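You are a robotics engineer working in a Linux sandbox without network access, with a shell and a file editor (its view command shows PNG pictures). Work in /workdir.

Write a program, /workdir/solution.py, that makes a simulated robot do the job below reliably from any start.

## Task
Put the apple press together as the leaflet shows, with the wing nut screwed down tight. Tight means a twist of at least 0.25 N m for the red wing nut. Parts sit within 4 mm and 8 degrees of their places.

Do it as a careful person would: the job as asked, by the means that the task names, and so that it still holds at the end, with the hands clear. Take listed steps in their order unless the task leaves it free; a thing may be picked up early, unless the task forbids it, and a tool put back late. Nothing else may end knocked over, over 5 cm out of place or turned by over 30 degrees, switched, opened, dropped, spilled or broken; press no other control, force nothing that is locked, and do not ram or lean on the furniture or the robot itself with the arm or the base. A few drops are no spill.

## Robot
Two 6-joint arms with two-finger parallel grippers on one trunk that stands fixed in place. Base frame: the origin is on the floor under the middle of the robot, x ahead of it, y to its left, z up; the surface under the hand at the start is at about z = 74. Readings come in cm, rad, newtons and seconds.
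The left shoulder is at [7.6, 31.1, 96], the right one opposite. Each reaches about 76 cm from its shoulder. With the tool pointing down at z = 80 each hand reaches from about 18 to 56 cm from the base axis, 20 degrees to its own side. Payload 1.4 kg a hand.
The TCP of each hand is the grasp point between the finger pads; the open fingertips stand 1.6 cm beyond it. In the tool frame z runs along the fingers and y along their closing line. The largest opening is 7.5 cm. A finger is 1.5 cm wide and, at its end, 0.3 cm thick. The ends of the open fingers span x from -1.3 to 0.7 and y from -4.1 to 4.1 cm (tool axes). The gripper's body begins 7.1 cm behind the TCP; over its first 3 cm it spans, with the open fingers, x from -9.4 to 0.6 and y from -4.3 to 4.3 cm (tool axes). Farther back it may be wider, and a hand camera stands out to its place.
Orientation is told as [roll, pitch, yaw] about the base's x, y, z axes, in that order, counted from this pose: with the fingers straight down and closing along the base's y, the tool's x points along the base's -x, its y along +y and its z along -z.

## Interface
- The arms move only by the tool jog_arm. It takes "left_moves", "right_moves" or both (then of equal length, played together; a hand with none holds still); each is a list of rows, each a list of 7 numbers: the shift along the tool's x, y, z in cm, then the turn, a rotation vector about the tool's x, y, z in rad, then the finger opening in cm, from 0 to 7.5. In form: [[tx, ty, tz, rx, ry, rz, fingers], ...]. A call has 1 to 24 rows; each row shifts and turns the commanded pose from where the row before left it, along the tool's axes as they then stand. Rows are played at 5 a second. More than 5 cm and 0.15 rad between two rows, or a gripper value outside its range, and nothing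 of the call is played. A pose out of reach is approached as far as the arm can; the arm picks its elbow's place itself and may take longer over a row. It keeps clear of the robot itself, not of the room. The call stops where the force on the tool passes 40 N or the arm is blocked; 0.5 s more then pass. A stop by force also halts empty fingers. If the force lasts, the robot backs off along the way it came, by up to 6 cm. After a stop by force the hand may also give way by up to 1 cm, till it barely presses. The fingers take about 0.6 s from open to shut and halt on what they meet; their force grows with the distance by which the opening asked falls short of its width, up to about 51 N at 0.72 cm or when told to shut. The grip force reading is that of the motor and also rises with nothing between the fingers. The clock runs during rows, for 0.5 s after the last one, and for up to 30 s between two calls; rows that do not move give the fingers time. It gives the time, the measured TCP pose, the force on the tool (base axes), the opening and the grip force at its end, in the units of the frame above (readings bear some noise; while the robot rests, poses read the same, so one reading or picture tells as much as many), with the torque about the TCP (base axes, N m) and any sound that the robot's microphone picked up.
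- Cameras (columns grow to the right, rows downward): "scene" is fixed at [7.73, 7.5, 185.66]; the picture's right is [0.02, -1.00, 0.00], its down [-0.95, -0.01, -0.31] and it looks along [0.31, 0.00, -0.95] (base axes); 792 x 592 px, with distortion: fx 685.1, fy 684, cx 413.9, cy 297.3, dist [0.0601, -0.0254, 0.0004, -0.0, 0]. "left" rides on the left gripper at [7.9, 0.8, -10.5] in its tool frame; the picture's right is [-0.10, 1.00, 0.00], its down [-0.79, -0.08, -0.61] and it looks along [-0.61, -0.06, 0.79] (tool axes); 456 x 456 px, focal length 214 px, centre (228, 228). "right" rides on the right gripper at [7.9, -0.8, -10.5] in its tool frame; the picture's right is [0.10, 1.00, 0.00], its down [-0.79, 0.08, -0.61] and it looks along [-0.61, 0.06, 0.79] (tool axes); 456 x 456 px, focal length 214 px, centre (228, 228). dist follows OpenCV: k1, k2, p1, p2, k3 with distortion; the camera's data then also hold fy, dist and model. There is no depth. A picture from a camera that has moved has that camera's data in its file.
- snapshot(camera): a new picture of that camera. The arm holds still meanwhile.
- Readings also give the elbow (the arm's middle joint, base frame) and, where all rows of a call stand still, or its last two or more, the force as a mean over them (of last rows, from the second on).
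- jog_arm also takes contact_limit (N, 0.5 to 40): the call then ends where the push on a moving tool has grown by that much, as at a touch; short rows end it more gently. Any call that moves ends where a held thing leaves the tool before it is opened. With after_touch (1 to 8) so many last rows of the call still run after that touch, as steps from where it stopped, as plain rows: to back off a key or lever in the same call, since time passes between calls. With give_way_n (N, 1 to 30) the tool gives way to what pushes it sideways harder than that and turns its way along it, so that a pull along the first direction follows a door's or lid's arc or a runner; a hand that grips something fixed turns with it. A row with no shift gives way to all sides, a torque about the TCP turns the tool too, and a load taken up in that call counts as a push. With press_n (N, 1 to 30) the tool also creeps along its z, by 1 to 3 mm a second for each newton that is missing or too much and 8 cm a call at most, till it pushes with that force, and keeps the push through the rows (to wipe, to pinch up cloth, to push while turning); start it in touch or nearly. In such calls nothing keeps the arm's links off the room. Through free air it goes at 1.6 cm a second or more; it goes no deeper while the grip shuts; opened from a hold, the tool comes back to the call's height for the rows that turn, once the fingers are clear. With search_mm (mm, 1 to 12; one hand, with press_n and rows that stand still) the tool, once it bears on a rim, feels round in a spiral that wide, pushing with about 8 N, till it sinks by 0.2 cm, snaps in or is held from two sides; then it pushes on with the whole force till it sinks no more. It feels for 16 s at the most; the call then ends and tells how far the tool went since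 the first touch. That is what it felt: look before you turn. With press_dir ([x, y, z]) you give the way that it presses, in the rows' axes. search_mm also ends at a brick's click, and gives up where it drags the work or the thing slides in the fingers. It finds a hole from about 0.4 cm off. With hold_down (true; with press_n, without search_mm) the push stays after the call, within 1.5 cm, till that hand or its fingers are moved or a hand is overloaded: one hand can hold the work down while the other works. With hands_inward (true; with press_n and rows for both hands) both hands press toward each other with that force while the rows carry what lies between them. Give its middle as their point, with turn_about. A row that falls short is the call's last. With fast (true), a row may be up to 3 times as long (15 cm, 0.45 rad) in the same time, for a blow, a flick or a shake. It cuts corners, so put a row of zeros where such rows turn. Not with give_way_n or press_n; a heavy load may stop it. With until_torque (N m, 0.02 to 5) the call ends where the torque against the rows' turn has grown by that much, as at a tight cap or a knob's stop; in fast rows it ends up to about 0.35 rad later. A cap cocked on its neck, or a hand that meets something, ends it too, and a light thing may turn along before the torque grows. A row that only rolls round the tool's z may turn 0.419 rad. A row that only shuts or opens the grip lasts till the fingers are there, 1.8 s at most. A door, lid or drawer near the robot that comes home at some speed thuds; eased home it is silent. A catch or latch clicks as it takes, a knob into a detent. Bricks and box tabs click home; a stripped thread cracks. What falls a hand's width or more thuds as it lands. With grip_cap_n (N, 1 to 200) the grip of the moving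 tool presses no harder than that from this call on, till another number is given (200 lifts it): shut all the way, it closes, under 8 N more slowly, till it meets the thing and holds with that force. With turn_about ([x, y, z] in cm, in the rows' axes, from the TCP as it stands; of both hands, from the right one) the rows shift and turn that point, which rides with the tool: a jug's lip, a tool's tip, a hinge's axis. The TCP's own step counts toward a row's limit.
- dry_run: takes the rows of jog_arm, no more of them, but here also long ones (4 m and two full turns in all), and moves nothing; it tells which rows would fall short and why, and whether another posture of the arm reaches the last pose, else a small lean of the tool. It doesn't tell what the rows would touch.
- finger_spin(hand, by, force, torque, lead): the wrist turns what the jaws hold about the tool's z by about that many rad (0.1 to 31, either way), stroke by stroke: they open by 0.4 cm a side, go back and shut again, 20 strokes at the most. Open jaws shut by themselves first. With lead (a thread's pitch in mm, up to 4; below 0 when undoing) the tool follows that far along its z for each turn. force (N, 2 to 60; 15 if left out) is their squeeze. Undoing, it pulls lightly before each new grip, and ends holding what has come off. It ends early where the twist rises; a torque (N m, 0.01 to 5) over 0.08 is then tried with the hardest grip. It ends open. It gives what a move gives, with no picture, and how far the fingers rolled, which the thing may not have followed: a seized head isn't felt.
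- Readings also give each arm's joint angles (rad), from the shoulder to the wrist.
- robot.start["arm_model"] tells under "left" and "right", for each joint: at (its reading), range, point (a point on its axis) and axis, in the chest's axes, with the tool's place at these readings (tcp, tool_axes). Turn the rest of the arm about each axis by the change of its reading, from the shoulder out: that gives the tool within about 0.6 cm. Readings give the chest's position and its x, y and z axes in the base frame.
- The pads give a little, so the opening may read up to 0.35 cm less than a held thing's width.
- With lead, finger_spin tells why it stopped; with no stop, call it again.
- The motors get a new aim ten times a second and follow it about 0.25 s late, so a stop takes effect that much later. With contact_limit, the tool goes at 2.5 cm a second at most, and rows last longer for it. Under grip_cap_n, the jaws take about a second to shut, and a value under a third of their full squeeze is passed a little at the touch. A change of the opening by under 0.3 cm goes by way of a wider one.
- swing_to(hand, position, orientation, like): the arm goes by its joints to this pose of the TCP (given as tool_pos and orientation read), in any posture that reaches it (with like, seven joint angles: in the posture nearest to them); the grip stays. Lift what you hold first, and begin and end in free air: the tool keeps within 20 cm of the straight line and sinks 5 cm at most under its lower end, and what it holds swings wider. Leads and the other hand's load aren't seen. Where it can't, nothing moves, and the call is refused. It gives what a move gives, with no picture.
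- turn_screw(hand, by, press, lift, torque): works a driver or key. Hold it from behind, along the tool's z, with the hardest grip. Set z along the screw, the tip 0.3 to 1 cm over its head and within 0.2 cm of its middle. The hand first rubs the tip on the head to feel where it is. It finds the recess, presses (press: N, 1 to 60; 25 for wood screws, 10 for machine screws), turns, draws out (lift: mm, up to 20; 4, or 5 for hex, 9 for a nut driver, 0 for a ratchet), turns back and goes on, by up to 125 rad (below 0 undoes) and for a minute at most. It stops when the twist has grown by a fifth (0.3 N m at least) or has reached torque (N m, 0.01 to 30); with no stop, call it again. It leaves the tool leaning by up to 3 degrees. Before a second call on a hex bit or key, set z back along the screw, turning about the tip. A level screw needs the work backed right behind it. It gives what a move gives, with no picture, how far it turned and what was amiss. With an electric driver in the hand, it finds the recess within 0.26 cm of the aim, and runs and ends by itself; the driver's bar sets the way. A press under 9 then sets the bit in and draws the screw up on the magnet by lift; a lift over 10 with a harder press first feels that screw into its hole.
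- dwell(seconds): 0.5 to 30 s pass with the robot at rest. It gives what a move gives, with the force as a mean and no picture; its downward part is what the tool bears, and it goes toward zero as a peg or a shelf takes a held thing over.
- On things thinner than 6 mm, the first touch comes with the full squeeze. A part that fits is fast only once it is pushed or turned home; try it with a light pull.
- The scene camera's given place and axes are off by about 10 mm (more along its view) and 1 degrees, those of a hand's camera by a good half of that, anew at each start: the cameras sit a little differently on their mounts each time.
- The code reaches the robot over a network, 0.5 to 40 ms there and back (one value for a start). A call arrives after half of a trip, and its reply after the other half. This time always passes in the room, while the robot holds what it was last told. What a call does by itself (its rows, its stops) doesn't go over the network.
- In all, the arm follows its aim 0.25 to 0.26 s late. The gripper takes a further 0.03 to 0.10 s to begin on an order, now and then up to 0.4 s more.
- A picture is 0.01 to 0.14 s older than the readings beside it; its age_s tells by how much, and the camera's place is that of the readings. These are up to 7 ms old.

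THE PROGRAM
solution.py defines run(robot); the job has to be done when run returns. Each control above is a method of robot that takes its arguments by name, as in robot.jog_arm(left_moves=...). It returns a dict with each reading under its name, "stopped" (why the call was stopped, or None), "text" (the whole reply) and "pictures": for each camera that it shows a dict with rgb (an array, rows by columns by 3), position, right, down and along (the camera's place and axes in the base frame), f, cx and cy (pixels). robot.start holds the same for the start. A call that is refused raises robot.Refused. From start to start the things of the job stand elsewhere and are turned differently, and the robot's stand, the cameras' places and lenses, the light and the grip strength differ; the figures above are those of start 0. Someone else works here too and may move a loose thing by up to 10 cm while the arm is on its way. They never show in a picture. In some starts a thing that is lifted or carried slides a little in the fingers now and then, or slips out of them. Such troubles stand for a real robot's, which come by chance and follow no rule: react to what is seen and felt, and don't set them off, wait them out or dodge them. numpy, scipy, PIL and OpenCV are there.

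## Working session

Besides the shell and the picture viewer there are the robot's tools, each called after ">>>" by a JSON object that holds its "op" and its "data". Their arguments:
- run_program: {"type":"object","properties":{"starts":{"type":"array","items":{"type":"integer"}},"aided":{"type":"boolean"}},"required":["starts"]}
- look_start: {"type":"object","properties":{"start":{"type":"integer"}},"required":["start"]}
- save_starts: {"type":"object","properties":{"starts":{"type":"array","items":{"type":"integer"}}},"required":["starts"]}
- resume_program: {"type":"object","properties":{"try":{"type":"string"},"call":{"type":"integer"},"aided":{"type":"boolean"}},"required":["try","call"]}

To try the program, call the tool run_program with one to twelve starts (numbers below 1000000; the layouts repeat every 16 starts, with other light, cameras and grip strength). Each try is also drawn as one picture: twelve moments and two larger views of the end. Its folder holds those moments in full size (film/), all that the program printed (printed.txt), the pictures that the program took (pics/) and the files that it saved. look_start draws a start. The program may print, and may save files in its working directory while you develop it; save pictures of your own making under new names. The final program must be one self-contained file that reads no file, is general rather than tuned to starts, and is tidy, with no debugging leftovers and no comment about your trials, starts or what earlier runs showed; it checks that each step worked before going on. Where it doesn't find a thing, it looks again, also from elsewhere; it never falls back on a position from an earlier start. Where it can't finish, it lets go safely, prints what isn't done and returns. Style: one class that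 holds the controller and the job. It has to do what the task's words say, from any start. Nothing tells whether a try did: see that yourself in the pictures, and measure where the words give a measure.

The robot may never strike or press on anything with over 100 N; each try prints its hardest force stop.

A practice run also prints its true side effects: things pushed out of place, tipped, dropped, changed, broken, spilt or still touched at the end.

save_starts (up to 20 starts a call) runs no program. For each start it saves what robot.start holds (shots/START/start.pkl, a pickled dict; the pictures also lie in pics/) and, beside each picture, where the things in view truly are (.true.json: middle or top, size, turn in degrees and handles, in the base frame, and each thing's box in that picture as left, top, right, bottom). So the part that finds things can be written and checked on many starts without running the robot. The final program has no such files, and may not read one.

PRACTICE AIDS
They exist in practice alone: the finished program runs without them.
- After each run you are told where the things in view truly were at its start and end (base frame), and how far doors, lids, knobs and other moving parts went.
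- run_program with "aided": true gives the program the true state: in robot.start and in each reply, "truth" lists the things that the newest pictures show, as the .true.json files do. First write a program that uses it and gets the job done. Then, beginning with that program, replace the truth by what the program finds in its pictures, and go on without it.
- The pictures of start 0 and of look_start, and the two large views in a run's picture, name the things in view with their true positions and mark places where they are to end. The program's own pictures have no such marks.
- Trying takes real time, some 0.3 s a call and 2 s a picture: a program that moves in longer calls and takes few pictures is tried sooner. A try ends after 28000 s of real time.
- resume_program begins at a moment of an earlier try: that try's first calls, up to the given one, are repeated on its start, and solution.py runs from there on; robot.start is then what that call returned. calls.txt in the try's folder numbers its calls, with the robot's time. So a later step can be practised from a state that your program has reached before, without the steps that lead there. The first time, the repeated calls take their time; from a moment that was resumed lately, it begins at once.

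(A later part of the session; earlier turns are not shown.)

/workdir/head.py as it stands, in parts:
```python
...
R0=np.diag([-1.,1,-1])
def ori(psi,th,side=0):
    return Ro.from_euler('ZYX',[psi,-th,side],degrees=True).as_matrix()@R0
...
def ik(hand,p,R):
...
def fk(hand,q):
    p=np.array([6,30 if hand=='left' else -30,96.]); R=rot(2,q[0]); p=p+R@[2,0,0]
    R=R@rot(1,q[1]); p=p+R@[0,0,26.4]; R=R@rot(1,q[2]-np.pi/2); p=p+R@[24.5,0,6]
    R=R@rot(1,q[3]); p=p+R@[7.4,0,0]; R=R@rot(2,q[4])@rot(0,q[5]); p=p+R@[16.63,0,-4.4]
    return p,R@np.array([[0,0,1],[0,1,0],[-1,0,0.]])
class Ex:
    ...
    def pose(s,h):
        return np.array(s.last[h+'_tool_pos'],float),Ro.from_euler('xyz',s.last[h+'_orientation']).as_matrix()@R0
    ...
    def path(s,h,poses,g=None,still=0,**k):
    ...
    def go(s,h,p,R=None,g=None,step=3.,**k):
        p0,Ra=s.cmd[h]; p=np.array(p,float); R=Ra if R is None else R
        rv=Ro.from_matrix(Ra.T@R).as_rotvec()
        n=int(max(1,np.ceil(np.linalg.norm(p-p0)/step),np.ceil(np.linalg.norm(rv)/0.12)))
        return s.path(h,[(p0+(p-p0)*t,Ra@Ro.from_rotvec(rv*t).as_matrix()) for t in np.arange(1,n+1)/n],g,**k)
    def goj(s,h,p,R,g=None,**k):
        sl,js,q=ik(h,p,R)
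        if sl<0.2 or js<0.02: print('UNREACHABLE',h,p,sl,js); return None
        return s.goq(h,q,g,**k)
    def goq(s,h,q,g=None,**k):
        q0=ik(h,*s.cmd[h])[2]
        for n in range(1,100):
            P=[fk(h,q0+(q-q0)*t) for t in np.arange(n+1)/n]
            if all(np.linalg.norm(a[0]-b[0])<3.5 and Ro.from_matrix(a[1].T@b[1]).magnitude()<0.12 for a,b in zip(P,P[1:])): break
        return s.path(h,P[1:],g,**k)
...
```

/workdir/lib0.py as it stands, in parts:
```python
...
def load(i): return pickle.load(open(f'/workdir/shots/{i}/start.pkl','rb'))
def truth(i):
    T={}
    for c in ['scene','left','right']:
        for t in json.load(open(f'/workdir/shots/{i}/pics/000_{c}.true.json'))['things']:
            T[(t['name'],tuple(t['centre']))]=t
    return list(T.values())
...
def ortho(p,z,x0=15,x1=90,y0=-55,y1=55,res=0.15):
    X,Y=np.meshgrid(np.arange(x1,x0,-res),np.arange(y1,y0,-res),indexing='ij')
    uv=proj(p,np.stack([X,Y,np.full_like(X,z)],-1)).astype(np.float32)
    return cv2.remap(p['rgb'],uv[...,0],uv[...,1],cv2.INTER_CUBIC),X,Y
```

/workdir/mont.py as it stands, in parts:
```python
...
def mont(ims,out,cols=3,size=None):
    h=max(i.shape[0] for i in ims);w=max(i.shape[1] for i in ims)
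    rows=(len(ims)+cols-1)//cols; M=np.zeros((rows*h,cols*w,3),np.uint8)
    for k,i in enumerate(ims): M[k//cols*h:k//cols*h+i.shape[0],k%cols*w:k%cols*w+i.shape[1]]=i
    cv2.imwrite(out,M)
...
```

```bash
cd /workdir; cat head.py; cat e2.py; cat p1.py; cat lib0.py; cat bases.json; cat mont.py
```

```text
import numpy as np, pickle, time, os
np.set_printoptions(suppress=True,precision=3,linewidth=200)
from scipy.spatial.transform import Rotation as Ro
R0=np.diag([-1.,1,-1])
def ori(psi,th,side=0):
    return Ro.from_euler('ZYX',[psi,-th,side],degrees=True).as_matrix()@R0
L1,L2,B2=26.4,np.hypot(24.5,6),np.arctan2(6,24.5)
def ik(hand,p,R):
    y0=30 if hand=='left' else -30
    w=np.array(p)-16.63*R[:,2]-4.4*R[:,0]-[6,y0,96]
    a=np.arctan2(w[1],w[0]); e=np.array([np.cos(a),np.sin(a),0]); n=np.array([-e[1],e[0],0])
    z=R[:,2]; yaw=np.arcsin(np.clip(z@n,-1,1)); pit=np.arctan2(-z[2],z@e)
    ax=np.sin(pit)*e+[0,0,np.cos(pit)]
    roll=np.arctan2(R[:,1]@ax,-R[:,0]@ax)
    r=w@e-2-7.4*np.cos(pit); h=w[2]+7.4*np.sin(pit); d=np.hypot(r,h)
    slack=L1+L2-d; d=min(d,L1+L2-1e-6)
    A=np.arccos(np.clip((L1*L1+d*d-L2*L2)/(2*L1*d),-1,1)); G=np.arccos(np.clip((L1*L1+L2*L2-d*d)/(2*L1*L2),-1,1))
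    q2=np.pi/2-np.arctan2(h,r)-A; q3=np.pi-G+B2; q4=pit-(q2+q3-np.pi/2)
    js=min(1.536-abs(q4),1.536-abs(yaw),2.059-abs(roll),2.059-q2,3.05-q3)
    return slack,js,np.array([a,q2,q3,q4,yaw,roll])
def rot(ax,a): return Ro.from_rotvec(np.eye(3)[ax]*a).as_matrix()
def fk(hand,q):
    p=np.array([6,30 if hand=='left' else -30,96.]); R=rot(2,q[0]); p=p+R@[2,0,0]
    R=R@rot(1,q[1]); p=p+R@[0,0,26.4]; R=R@rot(1,q[2]-np.pi/2); p=p+R@[24.5,0,6]
    R=R@rot(1,q[3]); p=p+R@[7.4,0,0]; R=R@rot(2,q[4])@rot(0,q[5]); p=p+R@[16.63,0,-4.4]
    return p,R@np.array([[0,0,1],[0,1,0],[-1,0,0.]])
class Ex:
    def __init__(s,robot):
        s.r=robot; s.last=robot.start; s.log=[]; s.cmd={h:s.pose(h) for h in('left','right')}; s.g={h:float(np.clip(s.last[h+'_gripper_width'],0,7.5)) for h in ('left','right')}; s.v=1
    def pose(s,h):
        return np.array(s.last[h+'_tool_pos'],float),Ro.from_euler('xyz',s.last[h+'_orientation']).as_matrix()@R0
    def jog(s,h,rows,**k):
        s.last=s.r.jog_arm(**{h+'_moves':rows},**k); r=s.last
        p,R=s.pose(h); pc,Rc=s.cmd[h]
        if s.v: print(h,'t',r['time'],'pos',p,'err',(p-pc).round(2),'qerr',(1000*(ik(h,p,R)[2]-ik(h,pc,Rc)[2])).round(1),'F',r[h+'_force'],'w',r[h+'_gripper_width'],r[h+'_grip_force'],r['stopped'])
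        extra=[l for l in r['text'].split('\n') if not l.startswith(('time','left_','right_','chest','right joints','left joints'))]
        if extra: print('   TEXT',extra)
        r['short']='out of reach' in r['text']
        return r
    def path(s,h,poses,g=None,still=0,**k):
        if g is not None: s.g[h]=g
        rows=[]; p0,Ra=s.cmd[h]; poses=list(poses)+[poses[-1]]*still
        for p,R in poses:
            rows.append([*map(float,Ra.T@(p-p0)),*map(float,Ro.from_matrix(Ra.T@R).as_rotvec()),s.g[h]]); p0,Ra=p,R
        for i in range(0,len(rows),24):
            s.cmd[h]=poses[min(i+23,len(rows)-1)]
            r=s.jog(h,rows[i:i+24],**k)
            if r['stopped'] or r['short']: s.cmd[h]=s.pose(h); break
        return r
    def go(s,h,p,R=None,g=None,step=3.,**k):
        p0,Ra=s.cmd[h]; p=np.array(p,float); R=Ra if R is None else R
        rv=Ro.from_matrix(Ra.T@R).as_rotvec()
        n=int(max(1,np.ceil(np.linalg.norm(p-p0)/step),np.ceil(np.linalg.norm(rv)/0.12)))
        return s.path(h,[(p0+(p-p0)*t,Ra@Ro.from_rotvec(rv*t).as_matrix()) for t in np.arange(1,n+1)/n],g,**k)
    def goj(s,h,p,R,g=None,**k):
        sl,js,q=ik(h,p,R)
        if sl<0.2 or js<0.02: print('UNREACHABLE',h,p,sl,js); return None
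        return s.goq(h,q,g,**k)
    def goq(s,h,q,g=None,**k):
        q0=ik(h,*s.cmd[h])[2]
        for n in range(1,100):
            P=[fk(h,q0+(q-q0)*t) for t in np.arange(n+1)/n]
            if all(np.linalg.norm(a[0]-b[0])<3.5 and Ro.from_matrix(a[1].T@b[1]).magnitude()<0.12 for a,b in zip(P,P[1:])): break
        return s.path(h,P[1:],g,**k)
    def snap(s,c,tag=''):
        r=s.r.snapshot(camera=c); 
        s.log.append(dict(tag=tag,cam=c,pic=dict(r['pictures'][c]),cmd=dict(s.cmd),read={k:v for k,v in s.last.items() if k not in('pictures','text')},truth=r.get('truth')))
        return r
    def save(s):
        pickle.dump(s.log,open('log.pkl','wb'))
def run(robot):
    x=Ex(robot); B=np.array([44.5,-3.5,79.])
    rng=np.random.default_rng(0)
    x.goj('left',[35,45,100],ori(20,20))
    x.goj('right',[40,-30,100],ori(0,20))
    for h,az in(('right',35),('left',-40)):
        n=0
        while n<14:
            psi=az+rng.uniform(-55,55); th=rng.uniform(5,55); R=ori(psi,th,rng.uniform(-8,8))
            look=R@Ro.from_rotvec([0,np.radians(-37.7+18),0]).as_matrix()[:,2]
            p=B+rng.normal(0,1.5,3)-look*rng.uniform(18,28)-R@[7.9,0,-10.5]
            sl,js,q=ik(h,p,R)
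            if p[2]<95 or sl<1 or js<.1 or p[0]>54 or (p+R@[7.9,0,-10.5])[2]<96: continue
            x.goq(h,q,still=2); x.snap(h,'base'); n+=1
        x.goj(h,[35,45 if h=='left' else -40,102],ori(0,20))
    x.goj('right',[48,-10,122],ori(20,88,0)); x.snap('scene','g0')
    x.go('right',x.cmd['right'][0],g=0,still=4); x.snap('scene','g0c')
    R=ori(20,88,0)@rot(2,np.pi/2)
    x.goj('right',[48,-10,122],R); x.snap('scene','g1')
    x.goj('right',[42,-5,100],ori(0,30))
    for p,R in (([42,14,104],ori(-90,60)),([40,11,110],ori(-85,50)),([34,10,103],ori(-80,65))):
        if x.goj('left',p,R): x.snap('left','gl')
    x.save()
exec(open('src/a_geo.py').read())
import json,time
from lib0 import truth
bases=json.load(open('bases.json'))
def study(i):
    bx,by,_=bases[str(i)]; Bf=upright(bx,by,0)
    static=[box(pose((50,0,TABLE-5)),(40,80,5)),tube(Bf,9.9,74,79.6),tube(Bf,.5,74,SPINDLE_TOP),box(pose((3,0,86.3)),(12,41,3))]
    socks=[Bf@upright(0,0,0,np.pi/2+k*np.pi/5)@pose((5.8,0,FLOOR+5)) for k in range(10)]
    st=[upright(*t['centre'],t['yaw']*DEG) for t in truth(i) if t['name']=='beech stave']; rb=[box(s,STAVE) for s in st]
    sb=[box(s,STAVE) for s in socks]; opts=[[] for k in range(10)]
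    for hand in HANDS:
     for ty in (0,1):
      balls=hand_balls(2*STAVE[1-ty]+.8)
      for th in range(0,76,5):
        Gs=[tool((0,0,5-.7),(ty+2*s)*np.pi/2,th*DEG) for s in(0,1)]
        n=0
        for j,s in enumerate(st):
            n+=any(min(ease(hand,s@G),ease(hand,shifted(s@G,UP*2.5)))>0.2 and gap(placed(s@G,balls),static+rb[:j]+rb[j+1:])>.4 for G in Gs)
        if not n: continue
        for k in range(10):
          for G in Gs:
                T=socks[k]@G
                e=min(ease(hand,shifted(T,UP*2.5)),ease(hand,T))
                if e<0: continue
                for early in(0,.7):
                    b=placed(shifted(T,UP*early),balls); g=gap(b,static); gs=gaps(b,sb); gs[k]=3
                    if g>.1: opts[k].append((hand,ty,th,early,e,g,gs,n))
    def best(k,S):
        b=(1e3,None);idx=[j for j in range(10) if S>>j&1]
        for hand,q,th,early,e,g,gs,n in opts[k]:
            c=min(g,gs[idx].min(initial=3))
            if c<.1: continue
            cost=(q%2==0)*.5+((th-25)/25)**2+early+4*max(0,1-e)**2+8*max(0,.8-c)**2+(hand=='right')
            if cost<b[0]: b=(cost,'%d:%s%s%d%s e%.1f c%.2f%s'%(k,hand[0],'WT'[q%2],th,'^'*(early>0),e,c,' n%d'%n if hand=='right' else ''))
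        return b
    V={1023:(0,[])}
    for S in range(1022,-1,-1):
        V[S]=min(((lambda b:(b[0]+V[S|1<<k][0],[b[1]]+V[S|1<<k][1]))(best(k,S)) for k in range(10) if not S>>k&1),key=lambda a:a[0])
    print(i,round(V[0][0],1),' | '.join(map(str,V[0][1])))
for i in range(16):
    study(i)
import pickle,json,numpy as np,cv2
from scipy.spatial.transform import Rotation as Ro
def load(i): return pickle.load(open(f'/workdir/shots/{i}/start.pkl','rb'))
def truth(i):
    T={}
    for c in ['scene','left','right']:
        for t in json.load(open(f'/workdir/shots/{i}/pics/000_{c}.true.json'))['things']:
            T[(t['name'],tuple(t['centre']))]=t
    return list(T.values())
def proj(p,P):
    R=np.array([p['right'],p['down'],p['along']]); q=(np.asarray(P,float)-p['position'])@R.T
    x=q[...,0]/q[...,2]; y=q[...,1]/q[...,2]
    if 'dist' in p:
        k1,k2,p1,p2,k3=p['dist']; r=x*x+y*y; s=1+k1*r+k2*r*r+k3*r**3
        x,y=x*s+2*p1*x*y+p2*(r+2*x*x),y*s+p1*(r+2*y*y)+2*p2*x*y
    return np.stack([p['cx']+p['f']*x,p['cy']+p.get('fy',p['f'])*y],-1)
def ortho(p,z,x0=15,x1=90,y0=-55,y1=55,res=0.15):
    X,Y=np.meshgrid(np.arange(x1,x0,-res),np.arange(y1,y0,-res),indexing='ij')
    uv=proj(p,np.stack([X,Y,np.full_like(X,z)],-1)).astype(np.float32)
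    return cv2.remap(p['rgb'],uv[...,0],uv[...,1],cv2.INTER_CUBIC),X,Y
{"0": [49.4, -3.5, 0.0], "1": [59.3, 6.1, 0.0], "2": [54.5, -8.6, 0.0], "3": [49.4, -3.4, 0.0], "4": [59.6, -3.5, 0.0], "5": [54.5, -3.4, 0.0], "6": [54.4, 11.4, 0.0], "7": [49.5, -3.5, 0.0], "8": [59.6, 1.5, 0.0], "9": [49.4, 1.5, 0.0], "10": [44.5, -3.4, 0.0], "11": [54.4, 11.6, 0.0], "12": [44.5, -3.2, 0.0], "13": [44.5, -3.4, 0.0], "14": [49.5, -3.8, -2.0], "15": [49.5, -3.5, 0.0]}import sys,cv2,numpy as np
def mont(ims,out,cols=3,size=None):
    h=max(i.shape[0] for i in ims);w=max(i.shape[1] for i in ims)
    rows=(len(ims)+cols-1)//cols; M=np.zeros((rows*h,cols*w,3),np.uint8)
    for k,i in enumerate(ims): M[k//cols*h:k//cols*h+i.shape[0],k%cols*w:k%cols*w+i.shape[1]]=i
    cv2.imwrite(out,M)
if __name__=='__main__':
    ims=[]
    for f in sys.argv[2:]:
        i=cv2.imread(f); cv2.putText(i,f.split('/')[-1][:-4],(3,14),0,.5,(0,255,255),1); ims.append(i)
    mont(ims,'/workdir/v/m.png',int(sys.argv[1]))
```

View /workdir/start0/pics/000_scene.png

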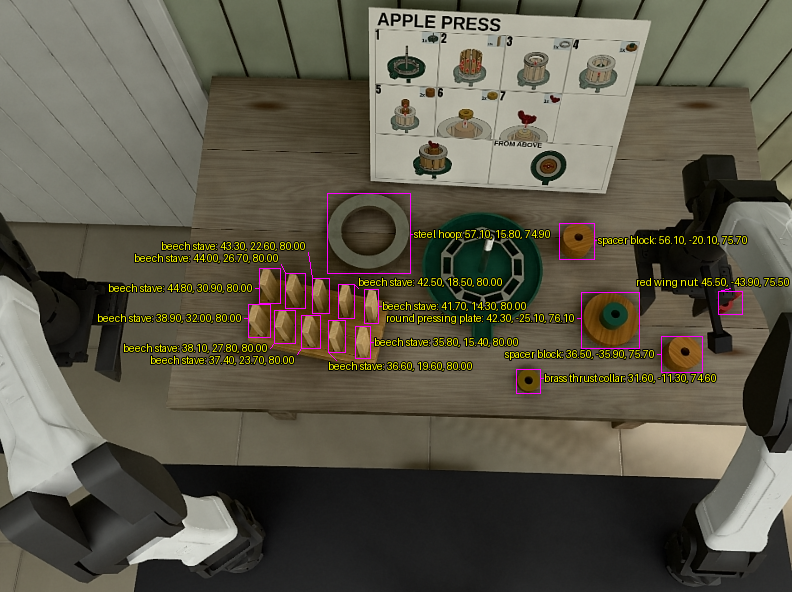

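```bash
cd /workdir; python3 -c "
from lib0 import *
for i in (0,4,10):
    print(i)
    for t in truth(i): print(t)
s=load(0); print(s.keys()); print(s['text']); print(s['pictures']['left'].keys()); print(s['arm_model']['left'])
"; ls runs/005_start10 runs/005_start10/pics | head -60; cat b2.py
```

```text
0
{'name': 'beech stave', 'centre': [44.8, 30.9, 80.0], 'size': [1.2, 2.8, 10.0], 'yaw': -101.0, 'tilt': 0, 'foot_top_z': [75.0, 85.0]}
{'name': 'beech stave', 'centre': [44.0, 26.7, 80.0], 'size': [1.2, 2.8, 10.0], 'yaw': -101.0, 'tilt': 0, 'foot_top_z': [75.0, 85.0]}
{'name': 'beech stave', 'centre': [43.3, 22.6, 80.0], 'size': [1.2, 2.8, 10.0], 'yaw': -101.0, 'tilt': 0, 'foot_top_z': [75.0, 85.0]}
{'name': 'beech stave', 'centre': [42.5, 18.5, 80.0], 'size': [1.2, 2.8, 10.0], 'yaw': -101.0, 'tilt': 0, 'foot_top_z': [75.0, 85.0]}
{'name': 'beech stave', 'centre': [41.7, 14.3, 80.0], 'size': [1.2, 2.8, 10.0], 'yaw': -101.0, 'tilt': 0, 'foot_top_z': [75.0, 85.0]}
{'name': 'beech stave', 'centre': [38.9, 32.0, 80.0], 'size': [1.2, 2.8, 10.0], 'yaw': -101.0, 'tilt': 0, 'foot_top_z': [75.0, 85.0]}
{'name': 'beech stave', 'centre': [38.1, 27.8, 80.0], 'size': [1.2, 2.8, 10.0], 'yaw': -101.0, 'tilt': 0, 'foot_top_z': [75.0, 85.0]}
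{'name': 'beech stave', 'centre': [37.4, 23.7, 80.0], 'size': [1.2, 2.8, 10.0], 'yaw': -101.0, 'tilt': 0, 'foot_top_z': [75.0, 85.0]}
{'name': 'beech stave', 'centre': [36.6, 19.6, 80.0], 'size': [1.2, 2.8, 10.0], 'yaw': -101.0, 'tilt': 0, 'foot_top_z': [75.0, 85.0]}
{'name': 'beech stave', 'centre': [35.8, 15.4, 80.0], 'size': [1.2, 2.8, 10.0], 'yaw': -101.0, 'tilt': 0, 'foot_top_z': [75.0, 85.0]}
{'name': 'steel hoop', 'centre': [57.1, 15.8, 74.9], 'size': [14.4, 14.4, 1.9], 'yaw': 90.0, 'tilt': 0, 'foot_top_z': [74.0, 75.9], 'box': [435, 297, 456, 313]}
{'name': 'round pressing plate', 'centre': [42.3, -25.1, 76.1], 'size': [9.0, 8.8, 4.3], 'yaw': -16.0, 'tilt': 0, 'foot_top_z': [74.0, 78.3], 'box': [229, 141, 307, 218]}
{'name': 'spacer block', 'centre': [36.5, -35.9, 75.7], 'size': [5.2, 5.2, 3.5], 'yaw': -136.0, 'tilt': 0, 'foot_top_z': [74.0, 77.5], 'box': [138, 87, 200, 152]}
{'name': 'spacer block', 'centre': [56.1, -20.1, 75.7], 'size': [5.2, 5.2, 3.5], 'yaw': -73.0, 'tilt': 0, 'foot_top_z': [74.0, 77.5], 'box': [262, 250, 282, 290]}
{'name': 'brass thrust collar', 'centre': [31.6, -11.3, 74.6], 'size': [3.6, 3.4, 1.2], 'yaw': -32.0, 'tilt': 0, 'foot_top_z': [74.0, 75.2], 'box': [405, 69, 456, 114]}
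{'name': 'red wing nut', 'centre': [45.5, -43.9, 75.5], 'size': [6.0, 2.5, 3.0], 'yaw': -56.0, 'tilt': 0, 'foot_top_z': [74.0, 77.0], 'box': [83, 179, 129, 212]}
4
{'name': 'beech stave', 'centre': [50.9, 32.3, 80.0], 'size': [1.2, 2.8, 10.0], 'yaw': -93.0, 'tilt': 0, 'foot_top_z': [75.0, 85.0]}
{'name': 'beech stave', 'centre': [50.7, 28.1, 80.0], 'size': [1.2, 2.8, 10.0], 'yaw': -93.0, 'tilt': 0, 'foot_top_z': [75.0, 85.0]}
{'name': 'beech stave', 'centre': [50.4, 23.9, 80.0], 'size': [1.2, 2.8, 10.0], 'yaw': -93.0, 'tilt': 0, 'foot_top_z': [75.0, 85.0]}
{'name': 'beech stave', 'centre': [50.2, 19.7, 80.0], 'size': [1.2, 2.8, 10.0], 'yaw': -93.0, 'tilt': 0, 'foot_top_z': [75.0, 85.0]}
{'name': 'beech stave', 'centre': [50.0, 15.6, 80.0], 'size': [1.2, 2.8, 10.0], 'yaw': -93.0, 'tilt': 0, 'foot_top_z': [75.0, 85.0]}
{'name': 'beech stave', 'centre': [44.9, 32.7, 80.0], 'size': [1.2, 2.8, 10.0], 'yaw': -93.0, 'tilt': 0, 'foot_top_z': [75.0, 85.0]}
{'name': 'beech stave', 'centre': [44.7, 28.5, 80.0], 'size': [1.2, 2.8, 10.0], 'yaw': -93.0, 'tilt': 0, 'foot_top_z': [75.0, 85.0]}
{'name': 'beech stave', 'centre': [44.4, 24.3, 80.0], 'size': [1.2, 2.8, 10.0], 'yaw': -93.0, 'tilt': 0, 'foot_top_z': [75.0, 85.0]}
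{'name': 'beech stave', 'centre': [44.2, 20.1, 80.0], 'size': [1.2, 2.8, 10.0], 'yaw': -93.0, 'tilt': 0, 'foot_top_z': [75.0, 85.0]}
{'name': 'beech stave', 'centre': [44.0, 15.9, 80.0], 'size': [1.2, 2.8, 10.0], 'yaw': -93.0, 'tilt': 0, 'foot_top_z': [75.0, 85.0]}
{'name': 'steel hoop', 'centre': [64.7, 20.0, 74.9], 'size': [14.4, 14.4, 1.9], 'yaw': -160.0, 'tilt': 0, 'foot_top_z': [74.0, 75.9], 'box': [427, 283, 456, 326]}
{'name': 'round pressing plate', 'centre': [68.9, -27.3, 76.1], 'size': [9.0, 8.8, 4.3], 'yaw': -180.0, 'tilt': 0, 'foot_top_z': [74.0, 78.3], 'box': [207, 283, 253, 322]}
{'name': 'spacer block', 'centre': [47.4, -30.4, 75.7], 'size': [5.2, 5.2, 3.5], 'yaw': -110.0, 'tilt': 0, 'foot_top_z': [74.0, 77.5], 'box': [200, 190, 241, 236]}
{'name': 'spacer block', 'centre': [59.3, -18.1, 75.7], 'size': [5.2, 5.2, 3.5], 'yaw': 12.0, 'tilt': 0, 'foot_top_z': [74.0, 77.5], 'box': [271, 263, 275, 287]}
{'name': 'brass thrust collar', 'centre': [48.7, -19.4, 74.6], 'size': [3.6, 3.4, 1.2], 'yaw': -131.0, 'tilt': 0, 'foot_top_z': [74.0, 75.2], 'box': [285, 209, 311, 234]}
{'name': 'red wing nut', 'centre': [40.3, -5.2, 75.5], 'size': [6.0, 2.5, 3.0], 'yaw': -161.0, 'tilt': 0, 'foot_top_z': [74.0, 77.0], 'box': [414, 156, 456, 206]}
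10
{'name': 'beech stave', 'centre': [36.9, 31.0, 80.0], 'size': [1.2, 2.8, 10.0], 'yaw': -89.0, 'tilt': 0, 'foot_top_z': [75.0, 85.0]}
{'name': 'beech stave', 'centre': [37.0, 26.8, 80.0], 'size': [1.2, 2.8, 10.0], 'yaw': -89.0, 'tilt': 0, 'foot_top_z': [75.0, 85.0]}
{'name': 'beech stave', 'centre': [37.1, 22.6, 80.0], 'size': [1.2, 2.8, 10.0], 'yaw': -89.0, 'tilt': 0, 'foot_top_z': [75.0, 85.0]}
{'name': 'beech stave', 'centre': [37.2, 18.4, 80.0], 'size': [1.2, 2.8, 10.0], 'yaw': -89.0, 'tilt': 0, 'foot_top_z': [75.0, 85.0]}
{'name': 'beech stave', 'centre': [37.3, 14.2, 80.0], 'size': [1.2, 2.8, 10.0], 'yaw': -89.0, 'tilt': 0, 'foot_top_z': [75.0, 85.0]}
{'name': 'beech stave', 'centre': [30.9, 30.9, 80.0], 'size': [1.2, 2.8, 10.0], 'yaw': -89.0, 'tilt': 0, 'foot_top_z': [75.0, 85.0]}
{'name': 'beech stave', 'centre': [31.0, 26.7, 80.0], 'size': [1.2, 2.8, 10.0], 'yaw': -89.0, 'tilt': 0, 'foot_top_z': [75.0, 85.0]}
{'name': 'beech stave', 'centre': [31.1, 22.5, 80.0], 'size': [1.2, 2.8, 10.0], 'yaw': -89.0, 'tilt': 0, 'foot_top_z': [75.0, 85.0]}
{'name': 'beech stave', 'centre': [31.2, 18.3, 80.0], 'size': [1.2, 2.8, 10.0], 'yaw': -89.0, 'tilt': 0, 'foot_top_z': [75.0, 85.0]}
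{'name': 'beech stave', 'centre': [31.3, 14.1, 80.0], 'size': [1.2, 2.8, 10.0], 'yaw': -89.0, 'tilt': 0, 'foot_top_z': [75.0, 85.0]}
{'name': 'steel hoop', 'centre': [52.0, 30.2, 74.9], 'size': [14.4, 14.4, 1.9], 'yaw': 20.0, 'tilt': 0, 'foot_top_z': [74.0, 75.9]}
{'name': 'round pressing plate', 'centre': [35.9, -26.3, 76.1], 'size': [9.0, 8.8, 4.3], 'yaw': 32.0, 'tilt': 0, 'foot_top_z': [74.0, 78.3], 'box': [218, 56, 310, 159]}
{'name': 'spacer block', 'centre': [50.6, -22.9, 75.7], 'size': [5.2, 5.2, 3.5], 'yaw': 118.0, 'tilt': 0, 'foot_top_z': [74.0, 77.5], 'box': [246, 210, 270, 254]}
{'name': 'spacer block', 'centre': [63.7, -33.2, 75.7], 'size': [5.2, 5.2, 3.5], 'yaw': 124.0, 'tilt': 0, 'foot_top_z': [74.0, 77.5], 'box': [175, 266, 208, 301]}
{'name': 'brass thrust collar', 'centre': [45.8, 17.3, 74.6], 'size': [3.6, 3.4, 1.2], 'yaw': 175.0, 'tilt': 0, 'foot_top_z': [74.0, 75.2]}
{'name': 'red wing nut', 'centre': [47.2, -36.0, 75.5], 'size': [6.0, 2.5, 3.0], 'yaw': 45.0, 'tilt': 0, 'foot_top_z': [74.0, 77.0], 'box': [148, 184, 189, 223]}
dict_keys(['stopped', 'text', 'time', 'left_tool_pos', 'left_orientation', 'left_force', 'left_ft_torque', 'left_gripper_width', 'left_grip_force', 'left_joint angles', 'left_elbow', 'right_tool_pos', 'right_orientation', 'right_force', 'right_ft_torque', 'right_gripper_width', 'right_grip_force', 'right_joint angles', 'right_elbow', 'chest position', 'chest axes', 'pictures', 'arm_model'])
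time: 0.0
left_tool_pos: [25.43, 46.6, 103.3]
left_orientation: [0.01, -0.002, 0.005]
left_force: [-0.6, -0.8, -0.9]
left_ft_torque: [0.02, 0.0, 0.0]
left_gripper_width: 7.49
left_grip_force: 0.0
left_joint angles: [-0.606, 0.082, 0.0, 1.529, 1.524, 1.578, -0.599]
left_elbow: [9.4, 32.39, 122.31]
right_tool_pos: [40.02, -30.04, 88.44]
right_orientation: [-0.004, -0.007, 0.005]
right_force: [-1.0, -0.4, 0.5]
right_ft_torque: [-0.02, 0.0, 0.01]
right_gripper_width: 7.49
right_grip_force: 0.2
right_joint angles: [0.002, 0.473, 0.0, 1.618, 1.044, 1.574, -0.005]
right_elbow: [19.98, -29.99, 119.49]
chest position: [0.01, -0.01, 96.0]
chest axes: [[1.0, 0.0, 0.0], [0.0, 1.0, 0.0], [0.0, 0.0, 1.0]]
dict_keys(['position', 'right', 'down', 'along', 'f', 'cx', 'cy', 'age_s', 'rgb'])
{'at': [-0.60528, 0.08151, 0.0, 1.52891, 1.52385, 1.57778, -0.59935], 'range': [[-2.58309, 3.01942], [-1.53589, 2.05949], [0.0, 0.0], [0.03491, 3.05433], [-1.53589, 1.53589], [0.03491, 3.10669], [-2.05949, 2.05949]], 'point': [[6.0, 30.0, -4.09], [7.65, 31.14, 0.0], [7.65, 31.14, 0.0], [9.41, 32.36, 26.31], [29.74, 46.42, 31.34], [33.03, 48.7, 23.97], [29.79, 46.49, 20.41]], 'axis': [[0.0, 0.0, -1.0], [-0.5689, 0.8224, 0.0], [0.0, 0.0, 0.0], [-0.5689, 0.8224, 0.0], [-0.5689, 0.8224, 0.0], [0.8224, 0.5689, 0.0072], [-0.002, -0.0099, 1.0]], 'slides': [False, False, False, False, False, False, False], 'tcp': [25.42, 46.59, 7.3], 'tool_axes': [[-1.0, -0.0058, -0.002], [-0.0059, 0.9999, 0.0099], [0.002, 0.0099, -1.0]]}
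runs/005_start10:
calls.txt
film
film.png
log.pkl
pics
printed.txt
solution.py

runs/005_start10/pics:
000_left.json
000_left.png
000_right.json
000_right.png
000_scene.json
000_scene.png
005_right.json
005_right.png
007_right.json
007_right.png
009_right.json
009_right.png
012_right.json
012_right.png
014_right.json
014_right.png
016_right.json
016_right.png
019_right.json
019_right.png
021_right.json
021_right.png
023_right.json
023_right.png
026_right.json
026_right.png
028_right.json
028_right.png
030_right.json
030_right.png
033_right.json
033_right.png
035_right.json
035_right.png
039_left.json
039_left.png
042_left.json
042_left.png
044_left.json
044_left.png
046_left.json
046_left.png
049_left.json
049_left.png
051_left.json
051_left.png
053_left.json
053_left.png
056_left.json
056_left.png
from vis0 import *
from scipy.optimize import least_squares
L=[l for l in pickle.load(open('runs/005_start10/log.pkl','rb')) if l['tag']=='base']
B=np.array([44.5,-3.5,0]); d,X=pickle.load(open('b1.pkl','rb'))
cams=[]
for l,x in zip(L,X):
    c=Cam(l['pic']); c.c,c.R=move(c,x); cams.append(c)
# plane sweep: mean rectified picture at a height
def rect(z,half,res,sel=cams,ctr=(0,0)):
    a,b=np.meshgrid(np.arange(half,-half,-res),np.arange(half,-half,-res),indexing='ij')
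    P=B+np.stack([a+ctr[0],b+ctr[1],0*a+z],-1); o=[]
    for c in sel:
        uv=c.proj(P).astype(np.float32); o.append(cv2.remap(c.rgb,uv[...,0],uv[...,1],cv2.INTER_CUBIC).astype(float))
    return np.array(o)
def fitc(ctr,r,z,sign,sel,ch=0,free=(2,3)):
    v=np.array([*ctr,r,z],float);free=list(free)
    for reach in(3,2,1.5,1):
        M=[]
        for c in cams:
            E=circ(B+[v[0],v[1],v[3]],v[2],90,sign); uv,n=normals(c,E); o,g=search(c.rgb[...,ch].astype(np.float32),uv,n,reach)
            ok=(g>4)&(uv>3).all(1)&(uv<452).all(1)&sel(c,E); M.append((c,ok,uv+o[:,None]*n,n))
        def f(w):
            u=v.copy();u[free]=w;E=circ(B+[u[0],u[1],u[3]],u[2],90,sign)
            return np.concatenate([((c.proj(E[ok,:3])-q[ok])*n[ok]).sum(1)/.3 for c,ok,q,n in M])
        r=least_squares(f,v[free],loss='cauchy');v[free]=r.x
    return v,np.median(abs(r.fun))*.3,len(r.fun)
far=lambda c,E:((E[:,:3]-c.c)*(E[:,:3]-B-[0,0,1]*E[:,:3]))[:,:2].sum(1)>0
print('rim out',fitc((0,0),9.9,79.3,-1,far))
print('rim in',fitc((0,0),9.5,79.3,-1,lambda c,E:E[:,0]>40,1))
ims=[]
for z in(91.2,91.6,92.0,92.4): 
    o=rect(z,1.5,.01); ims.append(np.median(o,0).astype(np.uint8)[...,::-1])
for z in(77.2,77.5,77.8,78.1):
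    o=rect(z,1.5,.01); ims.append((2.5*np.median(o,0)).clip(0,255).astype(np.uint8)[...,::-1])
for z in(74.6,75,75.4,75.8):
    o=rect(z,3,.02,ctr=(45.8-44.5,17.3+3.5)); ims.append((np.median(o,0)).clip(0,255).astype(np.uint8)[...,::-1])
mont(ims,'v/m.png',4)
# error model
def fkc(h,q,v):
    g=np.r_[0,np.sin(q[1]),np.cos(q[1]+q[2]-np.pi/2),np.cos(q[1]+q[2]+q[3]-np.pi/2),0,0]
    p,R=fk(h,q+v[:6]); 
    return p,R
for h in('right','left'):
    D=[]
    for l,c in zip(L,cams):
        if l['cam']!=h: continue
        p=np.array(l['read'][h+'_tool_pos']);R=Ro.from_euler('xyz',l['read'][h+'_orientation']).as_matrix()@R0
        c0=Cam(l['pic']); D.append((ik(h,p,R)[2],R.T@(c0.c-p),R.T@c0.R,c))
    print(h,np.mean([a[1] for a in D],0),np.std([a[1] for a in D],0))
    def f(v):
        o=[]
        for q,t,Q,c in D:
            p,R=fkc(h,q,v); cc=p+R@(t+v[6:9]); Rc=R@Ro.from_rotvec(v[9:12]).as_matrix()@Q
            tgt=B+[0,0,79]+[0,0,v[12]]
            o.append(np.r_[(Rc.T@(tgt-cc)-c.R.T@(B+[0,0,79]-c.c))/.1,Ro.from_matrix(Rc@c.R.T).as_rotvec()/.003])
        return np.r_[np.ravel(o),v/np.r_[[.03]*6,[.4]*3,[.01]*3,.3]]
    r=least_squares(f,np.zeros(13));print(np.degrees(r.x[:6]),r.x[6:9],np.degrees(r.x[9:12]),r.x[12]);e=r.fun[:-13].reshape(-1,6)*np.r_[[1]*3,[.17]*3];print(e.std(0))
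```

```bash
cd /workdir; cat e1.py; cut -c1-230 runs/004_start10/printed.txt | head -70
```

```text
def run(robot):
    x=Ex(robot)
    h='right'
    x.go(h,[40,-30,100])
    x.go(h,[38,-8,100],ori(30,0)); x.go(h,[38,-8,100],ori(30,0)); x.snap(h,'b1')
    x.go(h,[43.5,-4.9,97],ori(30,10));x.go(h,[43.5,-4.9,97],ori(30,10)); x.snap(h,'b2')
    x.go(h,[43.5,-4.9,95],ori(30,0)); x.snap(h,'b3')
    x.go(h,[43.5,-19,95],ori(60,15),g=0);x.go(h,[43.5,-19,95],ori(60,15),g=0); x.snap(h,'b6')
    x.go(h,[43.5,-18,78.5],step=1); x.snap(h,'b7'); x.snap('scene','s0')
    x.push=1
    for i in range(8):
        r=x.go(h,[43.5,-16+i*1.0,78.5],step=.5,still=2)
        if abs(r['right_force'][1])>28 or r['stopped']: break
    x.snap(h,'b8'); x.snap('scene','s1')
    x.push=0
    x.go(h,[43.5,-19,82]);x.go(h,[40,-25,100],ori(0,0),g=7.5)
    x.save()
right t 1.4 pos [ 39.94 -30.04 100.26] err [-0.06 -0.04  0.26] aerr [ 0.   -0.23 -0.11] F [-5.2, -0.7, -2.5] w 7.5 0.0 None []
right t 3.6 pos [ 38.3  -13.54  99.79] err [ 0.3  -5.54 -0.21] aerr [ 0.51 -0.39 -7.31] F [-4.5, -2.7, -2.9] w 7.5 0.1 None []
   TEXT ['right hand out of reach, approached as far as the arm can: row 7 (row 7: joint 4 at its end (1 is at the shoulder); short by 2.8 cm and 0.07 rad)']
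  reanchor
right t 4.3 pos [ 38.19 -12.7   99.67] err [ 0.19 -4.7  -0.33] aerr [ 0.72 -0.53 -6.1 ] F [-0.1, -0.1, -0.5] w 7.5 0.1 None []
   TEXT ['right hand out of reach, approached as far as the arm can: row 1 (row 1: joint 4 at its end (1 is at the shoulder); short by 1.9 cm and 0.035 rad)']
  reanchor
right t 5.7 pos [43.24 -4.64 97.22] err [-0.26  0.26  0.22] aerr [-0.2   0.12 -0.34] F [-4.5, -3.5, -2.6] w 7.5 0.0 None []
right t 6.5 pos [43.26 -4.6  97.23] err [-0.24  0.3   0.23] aerr [-0.14  0.02 -0.23] F [-5.6, -2.9, -2.3] w 7.5 0.0 None []
right t 7.2 pos [43.24 -4.64 96.72] err [-0.26  0.26  1.72] aerr [ 3.69 -7.   -0.23] F [-4.8, -2.8, -1.4] w 7.5 0.0 None []
   TEXT ['right hand out of reach, approached as far as the arm can: row 1 (row 1: joint 4 at its end (1 is at the shoulder); short by 0.4 cm and 0.052 rad)']
right t 8.8 pos [ 43.08 -18.92  95.5 ] err [-0.42  0.08  0.5 ] aerr [ 3.32 -6.46 -0.51] F [3.8, 0.4, 1.0] w 0.0 43.6 None []
right t 9.6 pos [ 43.04 -18.96  95.46] err [-0.46  0.04  0.46] aerr [ 3.27 -6.44 -0.62] F [-0.7, -0.2, -1.6] w 0.0 43.8 None []
right t 13.5 pos [ 45.16 -17.02  79.51] err [1.66 0.98 1.01] aerr [ 3.52 -6.65  0.25] F [0.7, -0.8, 1.5] w 0.0 44.0 None []
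right t 15.4 pos [ 45.16 -14.97  79.53] err [1.66 1.03 1.03] aerr [ 3.61 -6.82  0.21] F [-2.2, -1.1, 0.6] w 0.0 43.4 None []
right t 16.7 pos [ 45.33 -14.3   79.58] err [1.83 0.7  1.08] aerr [ 3.05 -7.01  0.08] F [-2.7, -3.5, 2.5] w 0.0 43.8 None []
right t 18.0 pos [ 45.29 -14.12  79.69] err [ 1.79 -0.12  1.19] aerr [ 0.74 -6.89 -0.31] F [-3.1, -5.9, 3.2] w 0.0 43.4 None []
right t 19.4 pos [ 45.24 -14.    79.73] err [ 1.74 -1.    1.23] aerr [-1.72 -7.18 -0.62] F [-3.1, -9.9, 2.4] w 0.0 43.8 None []
right t 20.7 pos [ 45.22 -13.87  79.74] err [ 1.72 -1.87  1.24] aerr [-3.98 -7.09 -0.99] F [-2.7, -12.3, 4.1] w 0.0 44.0 None []
right t 22.1 pos [ 45.16 -13.75  79.8 ] err [ 1.66 -2.75  1.3 ] aerr [-6.12 -7.39 -1.19] F [-3.0, -15.2, 3.2] w 0.0 43.3 None []
right t 23.4 pos [ 45.16 -13.62  79.85] err [ 1.66 -3.62  1.35] aerr [-8.21 -7.47 -1.47] F [-2.0, -17.5, 2.1] w 0.0 43.5 None []
right t 24.7 pos [ 45.12 -13.48  79.9 ] err [ 1.62 -4.48  1.4 ] aerr [-10.68  -7.54  -1.54] F [-0.9, -21.3, 2.6] w 0.0 44.0 None []
right t 26.2 pos [ 45.04 -18.36  82.7 ] err [1.54 0.64 0.7 ] aerr [ 3.25 -6.84 -0.29] F [4.8, 1.1, -1.0] w 0.0 43.8 None []
right t 28.5 pos [ 39.24 -25.29  99.98] err [-0.76 -0.29 -0.02] aerr [ 3.72 -6.82  0.22] F [0.3, 0.6, -2.2] w 7.45 0.0 None []
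```

```bash
cd /workdir; cat > e3.py <<'EOF'
def run(robot):
    x=Ex(robot); h='left'; x.v=0
    def qr(): return ik(h,*x.pose(h))[2]
    def sync(q):
        p,R=fk(h,q); t=x.last['time']
        x.last=robot.swing_to(hand=h,position=[float(a) for a in p],orientation=[float(a) for a in Ro.from_matrix(R@R0).as_euler('xyz')]); x.cmd[h]=(p,R)
        print('swing',x.last['time']-t,(1000*(qr()-q)).round(1),[l for l in x.last['text'].split('\n') if not l.startswith(('time','left_','right_','chest'))])
    def seq(qs,**k):
        x.path(h,[fk(h,a) for a in qs],**k); return qr()
    print(x.last['left_joint angles'],qr())
    x.goj(h,[35,40,102],ori(0,20))
    for P,R in(([45,12,98],ori(-40,35)),([55,14,96],ori(-70,55))):
        q=ik(h,P,R)[2]; x.goq(h,q); print('q',q,'arrive',(1000*(qr()-q)).round(1)); sync(q); sync(q)
        print(x.last['left_joint angles'],qr())
        for s in(1,-1,1,-1):
            print('from',s,(1000*(seq([q+s*.03]*3+[q+s*.03*t for t in np.linspace(1,0,6)],still=1)-q)).round(1))
        print('steps')
        for k in range(1,13): print(k*3,(1000*(seq([q+k*.003],still=1)-q)).round(1))
        for k in range(11,3,-1): print(k*3,(1000*(seq([q+k*.003],still=1)-q)).round(1))
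        for per,A in((2,.02),(2,.03),(1,.03),(3,.025)):
          for s in(1,-1):
            n=22//per; o=[]
            for k in range(n): o+=[q+s*(-1)**k*A*(1-k/n)]*per
            a=seq(o+[q]); print('dither',per,A,s,(1000*(a-q)).round(1),(10*(fk(h,a)[0]-P)).round(1))
        for k in range(1,8):
            x.go(h,np.array(P)-[0,0,.4*k],still=1); print('down',(10*(x.pose(h)[0]-x.cmd[h][0])).round(1),(1000*(qr()-ik(h,*x.cmd[h])[2])).round(1),x.last['left_force'],x.last.get('left_mean force'))
    x.goj(h,[35,45,102],ori(0,20))
EOF
cat head.py e3.py > solution.py
```

```text
(no output)
```

>>> {"op": "run_program", "data": {"starts": [10], "aided": true}}

```text
start 10: the program crashed; ended at 45 s after 31 calls; force stops 0; side effects: none; picture: runs/006_start10/film.png
truly, at the start (base frame, cm): beech stave middle [36.9, 31.0, 80.0], turned -89.0 degrees; beech stave middle [37.0, 26.8, 80.0], turned -89.0 degrees; beech stave middle [37.1, 22.6, 80.0], turned -89.0 degrees; beech stave middle [37.2, 18.4, 80.0], turned -89.0 degrees; beech stave middle [37.3, 14.2, 80.0], turned -89.0 degrees; beech stave middle [30.9, 30.9, 80.0], turned -89.0 degrees; beech stave middle [31.0, 26.7, 80.0], turned -89.0 degrees; beech stave middle [31.1, 22.5, 80.0], turned -89.0 degrees; beech stave middle [31.2, 18.3, 80.0], turned -89.0 degrees; beech stave middle [31.3, 14.1, 80.0], turned -89.0 degrees; steel hoop middle [52.0, 30.2, 74.9], turned 20.0 degrees; round pressing plate middle [35.9, -26.3, 76.1], turned 32.0 degrees; spacer block middle [50.6, -22.9, 75.7], turned 118.0 degrees; spacer block middle [63.7, -33.2, 75.7], turned 124.0 degrees; brass thrust collar middle [45.8, 17.3, 74.6], turned 175.0 degrees; red wing nut middle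 [47.2, -36.0, 75.5], turned 45.0 degrees
truly, at the end (base frame, cm): beech stave middle [36.9, 31.0, 80.0], turned -89.0 degrees; beech stave middle [37.0, 26.8, 80.0], turned -89.0 degrees; beech stave middle [37.1, 22.6, 80.0], turned -89.0 degrees; beech stave middle [37.2, 18.4, 80.0], turned -89.0 degrees; beech stave middle [37.3, 14.2, 80.0], turned -89.0 degrees; beech stave middle [30.9, 30.9, 80.0], turned -89.0 degrees; beech stave middle [31.0, 26.7, 80.0], turned -89.0 degrees; beech stave middle [31.1, 22.5, 80.0], turned -89.0 degrees; beech stave middle [31.2, 18.3, 80.0], turned -89.0 degrees; beech stave middle [31.3, 14.1, 80.0], turned -89.0 degrees; steel hoop middle [52.0, 30.2, 74.9], turned 20.0 degrees; round pressing plate middle [35.9, -26.3, 76.1], turned 32.0 degrees; spacer block middle [50.6, -22.9, 75.7], turned 118.0 degrees; spacer block middle [63.7, -33.2, 75.7], turned 124.0 degrees; brass thrust collar middle [45.8, 17.3, 74.6], turned 175.0 degrees; red wing nut middle [47.2, -36.0, 75.5], turned 45.0 degrees
[-0.665, 0.072, 0.0, 1.538, 1.525, 1.578, -0.66] [0.664 0.073 1.537 1.527 0.006 0.66 ]
q [-0.391  0.228  1.639  0.686 -0.175  0.255] arrive [ -7.3 -11.7  11.4   0.5  10.8  -1.9]
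swing 0.6999999999999997 [-2.  -2.8  2.2  0.9  6.2  1.6] []
swing 0.8000000000000007 [-2.  -2.8  2.3  0.6  7.3 -0.1] []
[0.393, 0.225, 0.0, 1.641, 0.686, 1.403, -0.255] [-0.393  0.225  1.641  0.687 -0.167  0.254]
from 1 [-2.5  0.3 -0.9  8.3  5.9  1.7]
from -1 [ -0.5 -11.   12.6 -14.4   0.4  -4.4]
from 1 [-4.1 -0.9  3.9 -0.1  8.4  2.8]
from -1 [ 1.1 -3.1  2.3 -6.1 -2.4 -0.4]
steps
3 [3.  1.  2.8 2.8 2.1 3.5]
6 [ 6.   0.6 12.4  0.9  2.3  7.2]
9 [ 7.8  4.3 12.5  5.2  7.2  7.6]
12 [11.4  9.3 14.4  7.7  7.6 12.3]
15 [14.  14.1 11.5 13.1 11.3 14. ]
18 [18.6 17.  16.8 16.5 15.2 16.4]
21 [22.  22.  19.2 19.7 18.8 20.3]
24 [23.4 23.6 24.5 18.3 24.9 22.4]
27 [25.9 26.5 28.5 21.7 29.5 24.5]
30 [30.  26.  36.2 19.7 29.5 24.5]
33 [30.4 33.3 35.5 26.3 35.  26.9]
36 [34.4 36.7 40.5 27.4 37.9 31.9]
33 [29.9 38.  32.5 30.9 37.8 31.8]
30 [29.4 36.2 30.1 30.1 33.5 30.6]
27 [26.3 31.2 24.4 25.2 29.5 28.9]
24 [25.9 28.5 26.5 20.7 25.6 26.8]
21 [22.5 27.  19.  22.9 23.5 22.8]
18 [19.4 23.3 13.1 21.7 21.  20.1]
15 [15.4 20.   9.7 20.2 20.4 16.2]
12 [12.9 17.   6.2 18.9 14.3 16.2]
dither 2 0.02 1 [ 0.6  1.8 -3.5  6.4 -2.3  2.8] [-0.5  0.2 -0.1]
dither 2 0.02 -1 [ 0.   0.2 -0.2  3.7  1.3 -2.8] [-0.7  0.4 -0.4]
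Traceback (most recent call last):
  File "solution.py", line 94, in run
    a=seq(o+[q]); print('dither',per,A,s,(1000*(a-q)).round(1),(10*(fk(h,a)[0]-P)).round(1))
  File "solution.py", line 79, in seq
    x.path(h,[fk(h,a) for a in qs],**k); return qr()
    ~~~~~~^^^^^^^^^^^^^^^^^^^^^^^^^^^^^
  File "solution.py", line 47, in path
    r=s.jog(h,rows[i:i+24],**k)
  File "solution.py", line 33, in jog
    s.last=s.r.jog_arm(**{h+'_moves':rows},**k); r=s.last
           ~~~~~~~~~~~^^^^^^^^^^^^^^^^^^^^^^^^^
Refused: row 3 steps farther than a row can; nothing moved
```

```bash
cd /workdir; cat > t2.py <<'EOF'
from lib0 import *
from mont import mont
ims=[]
for i in range(16):
    p=load(i)['pictures']['scene']; o,X,Y=ortho(p,74,10,100,-65,65,.3); o=o[...,::-1].copy()
    for x in range(10,100,10): cv2.line(o,(0,int((100-x)/.3)),(6,int((100-x)/.3)),(0,255,255))
    for y in range(-60,61,10): cv2.line(o,(int((65-y)/.3),0),(int((65-y)/.3),6),(0,255,255))
    cv2.putText(o,str(i),(10,24),0,.6,(0,255,255),2); ims.append(o)
mont(ims,'v/m.png',4)
EOF
python3 t2.py
```

```text
(no output)
```

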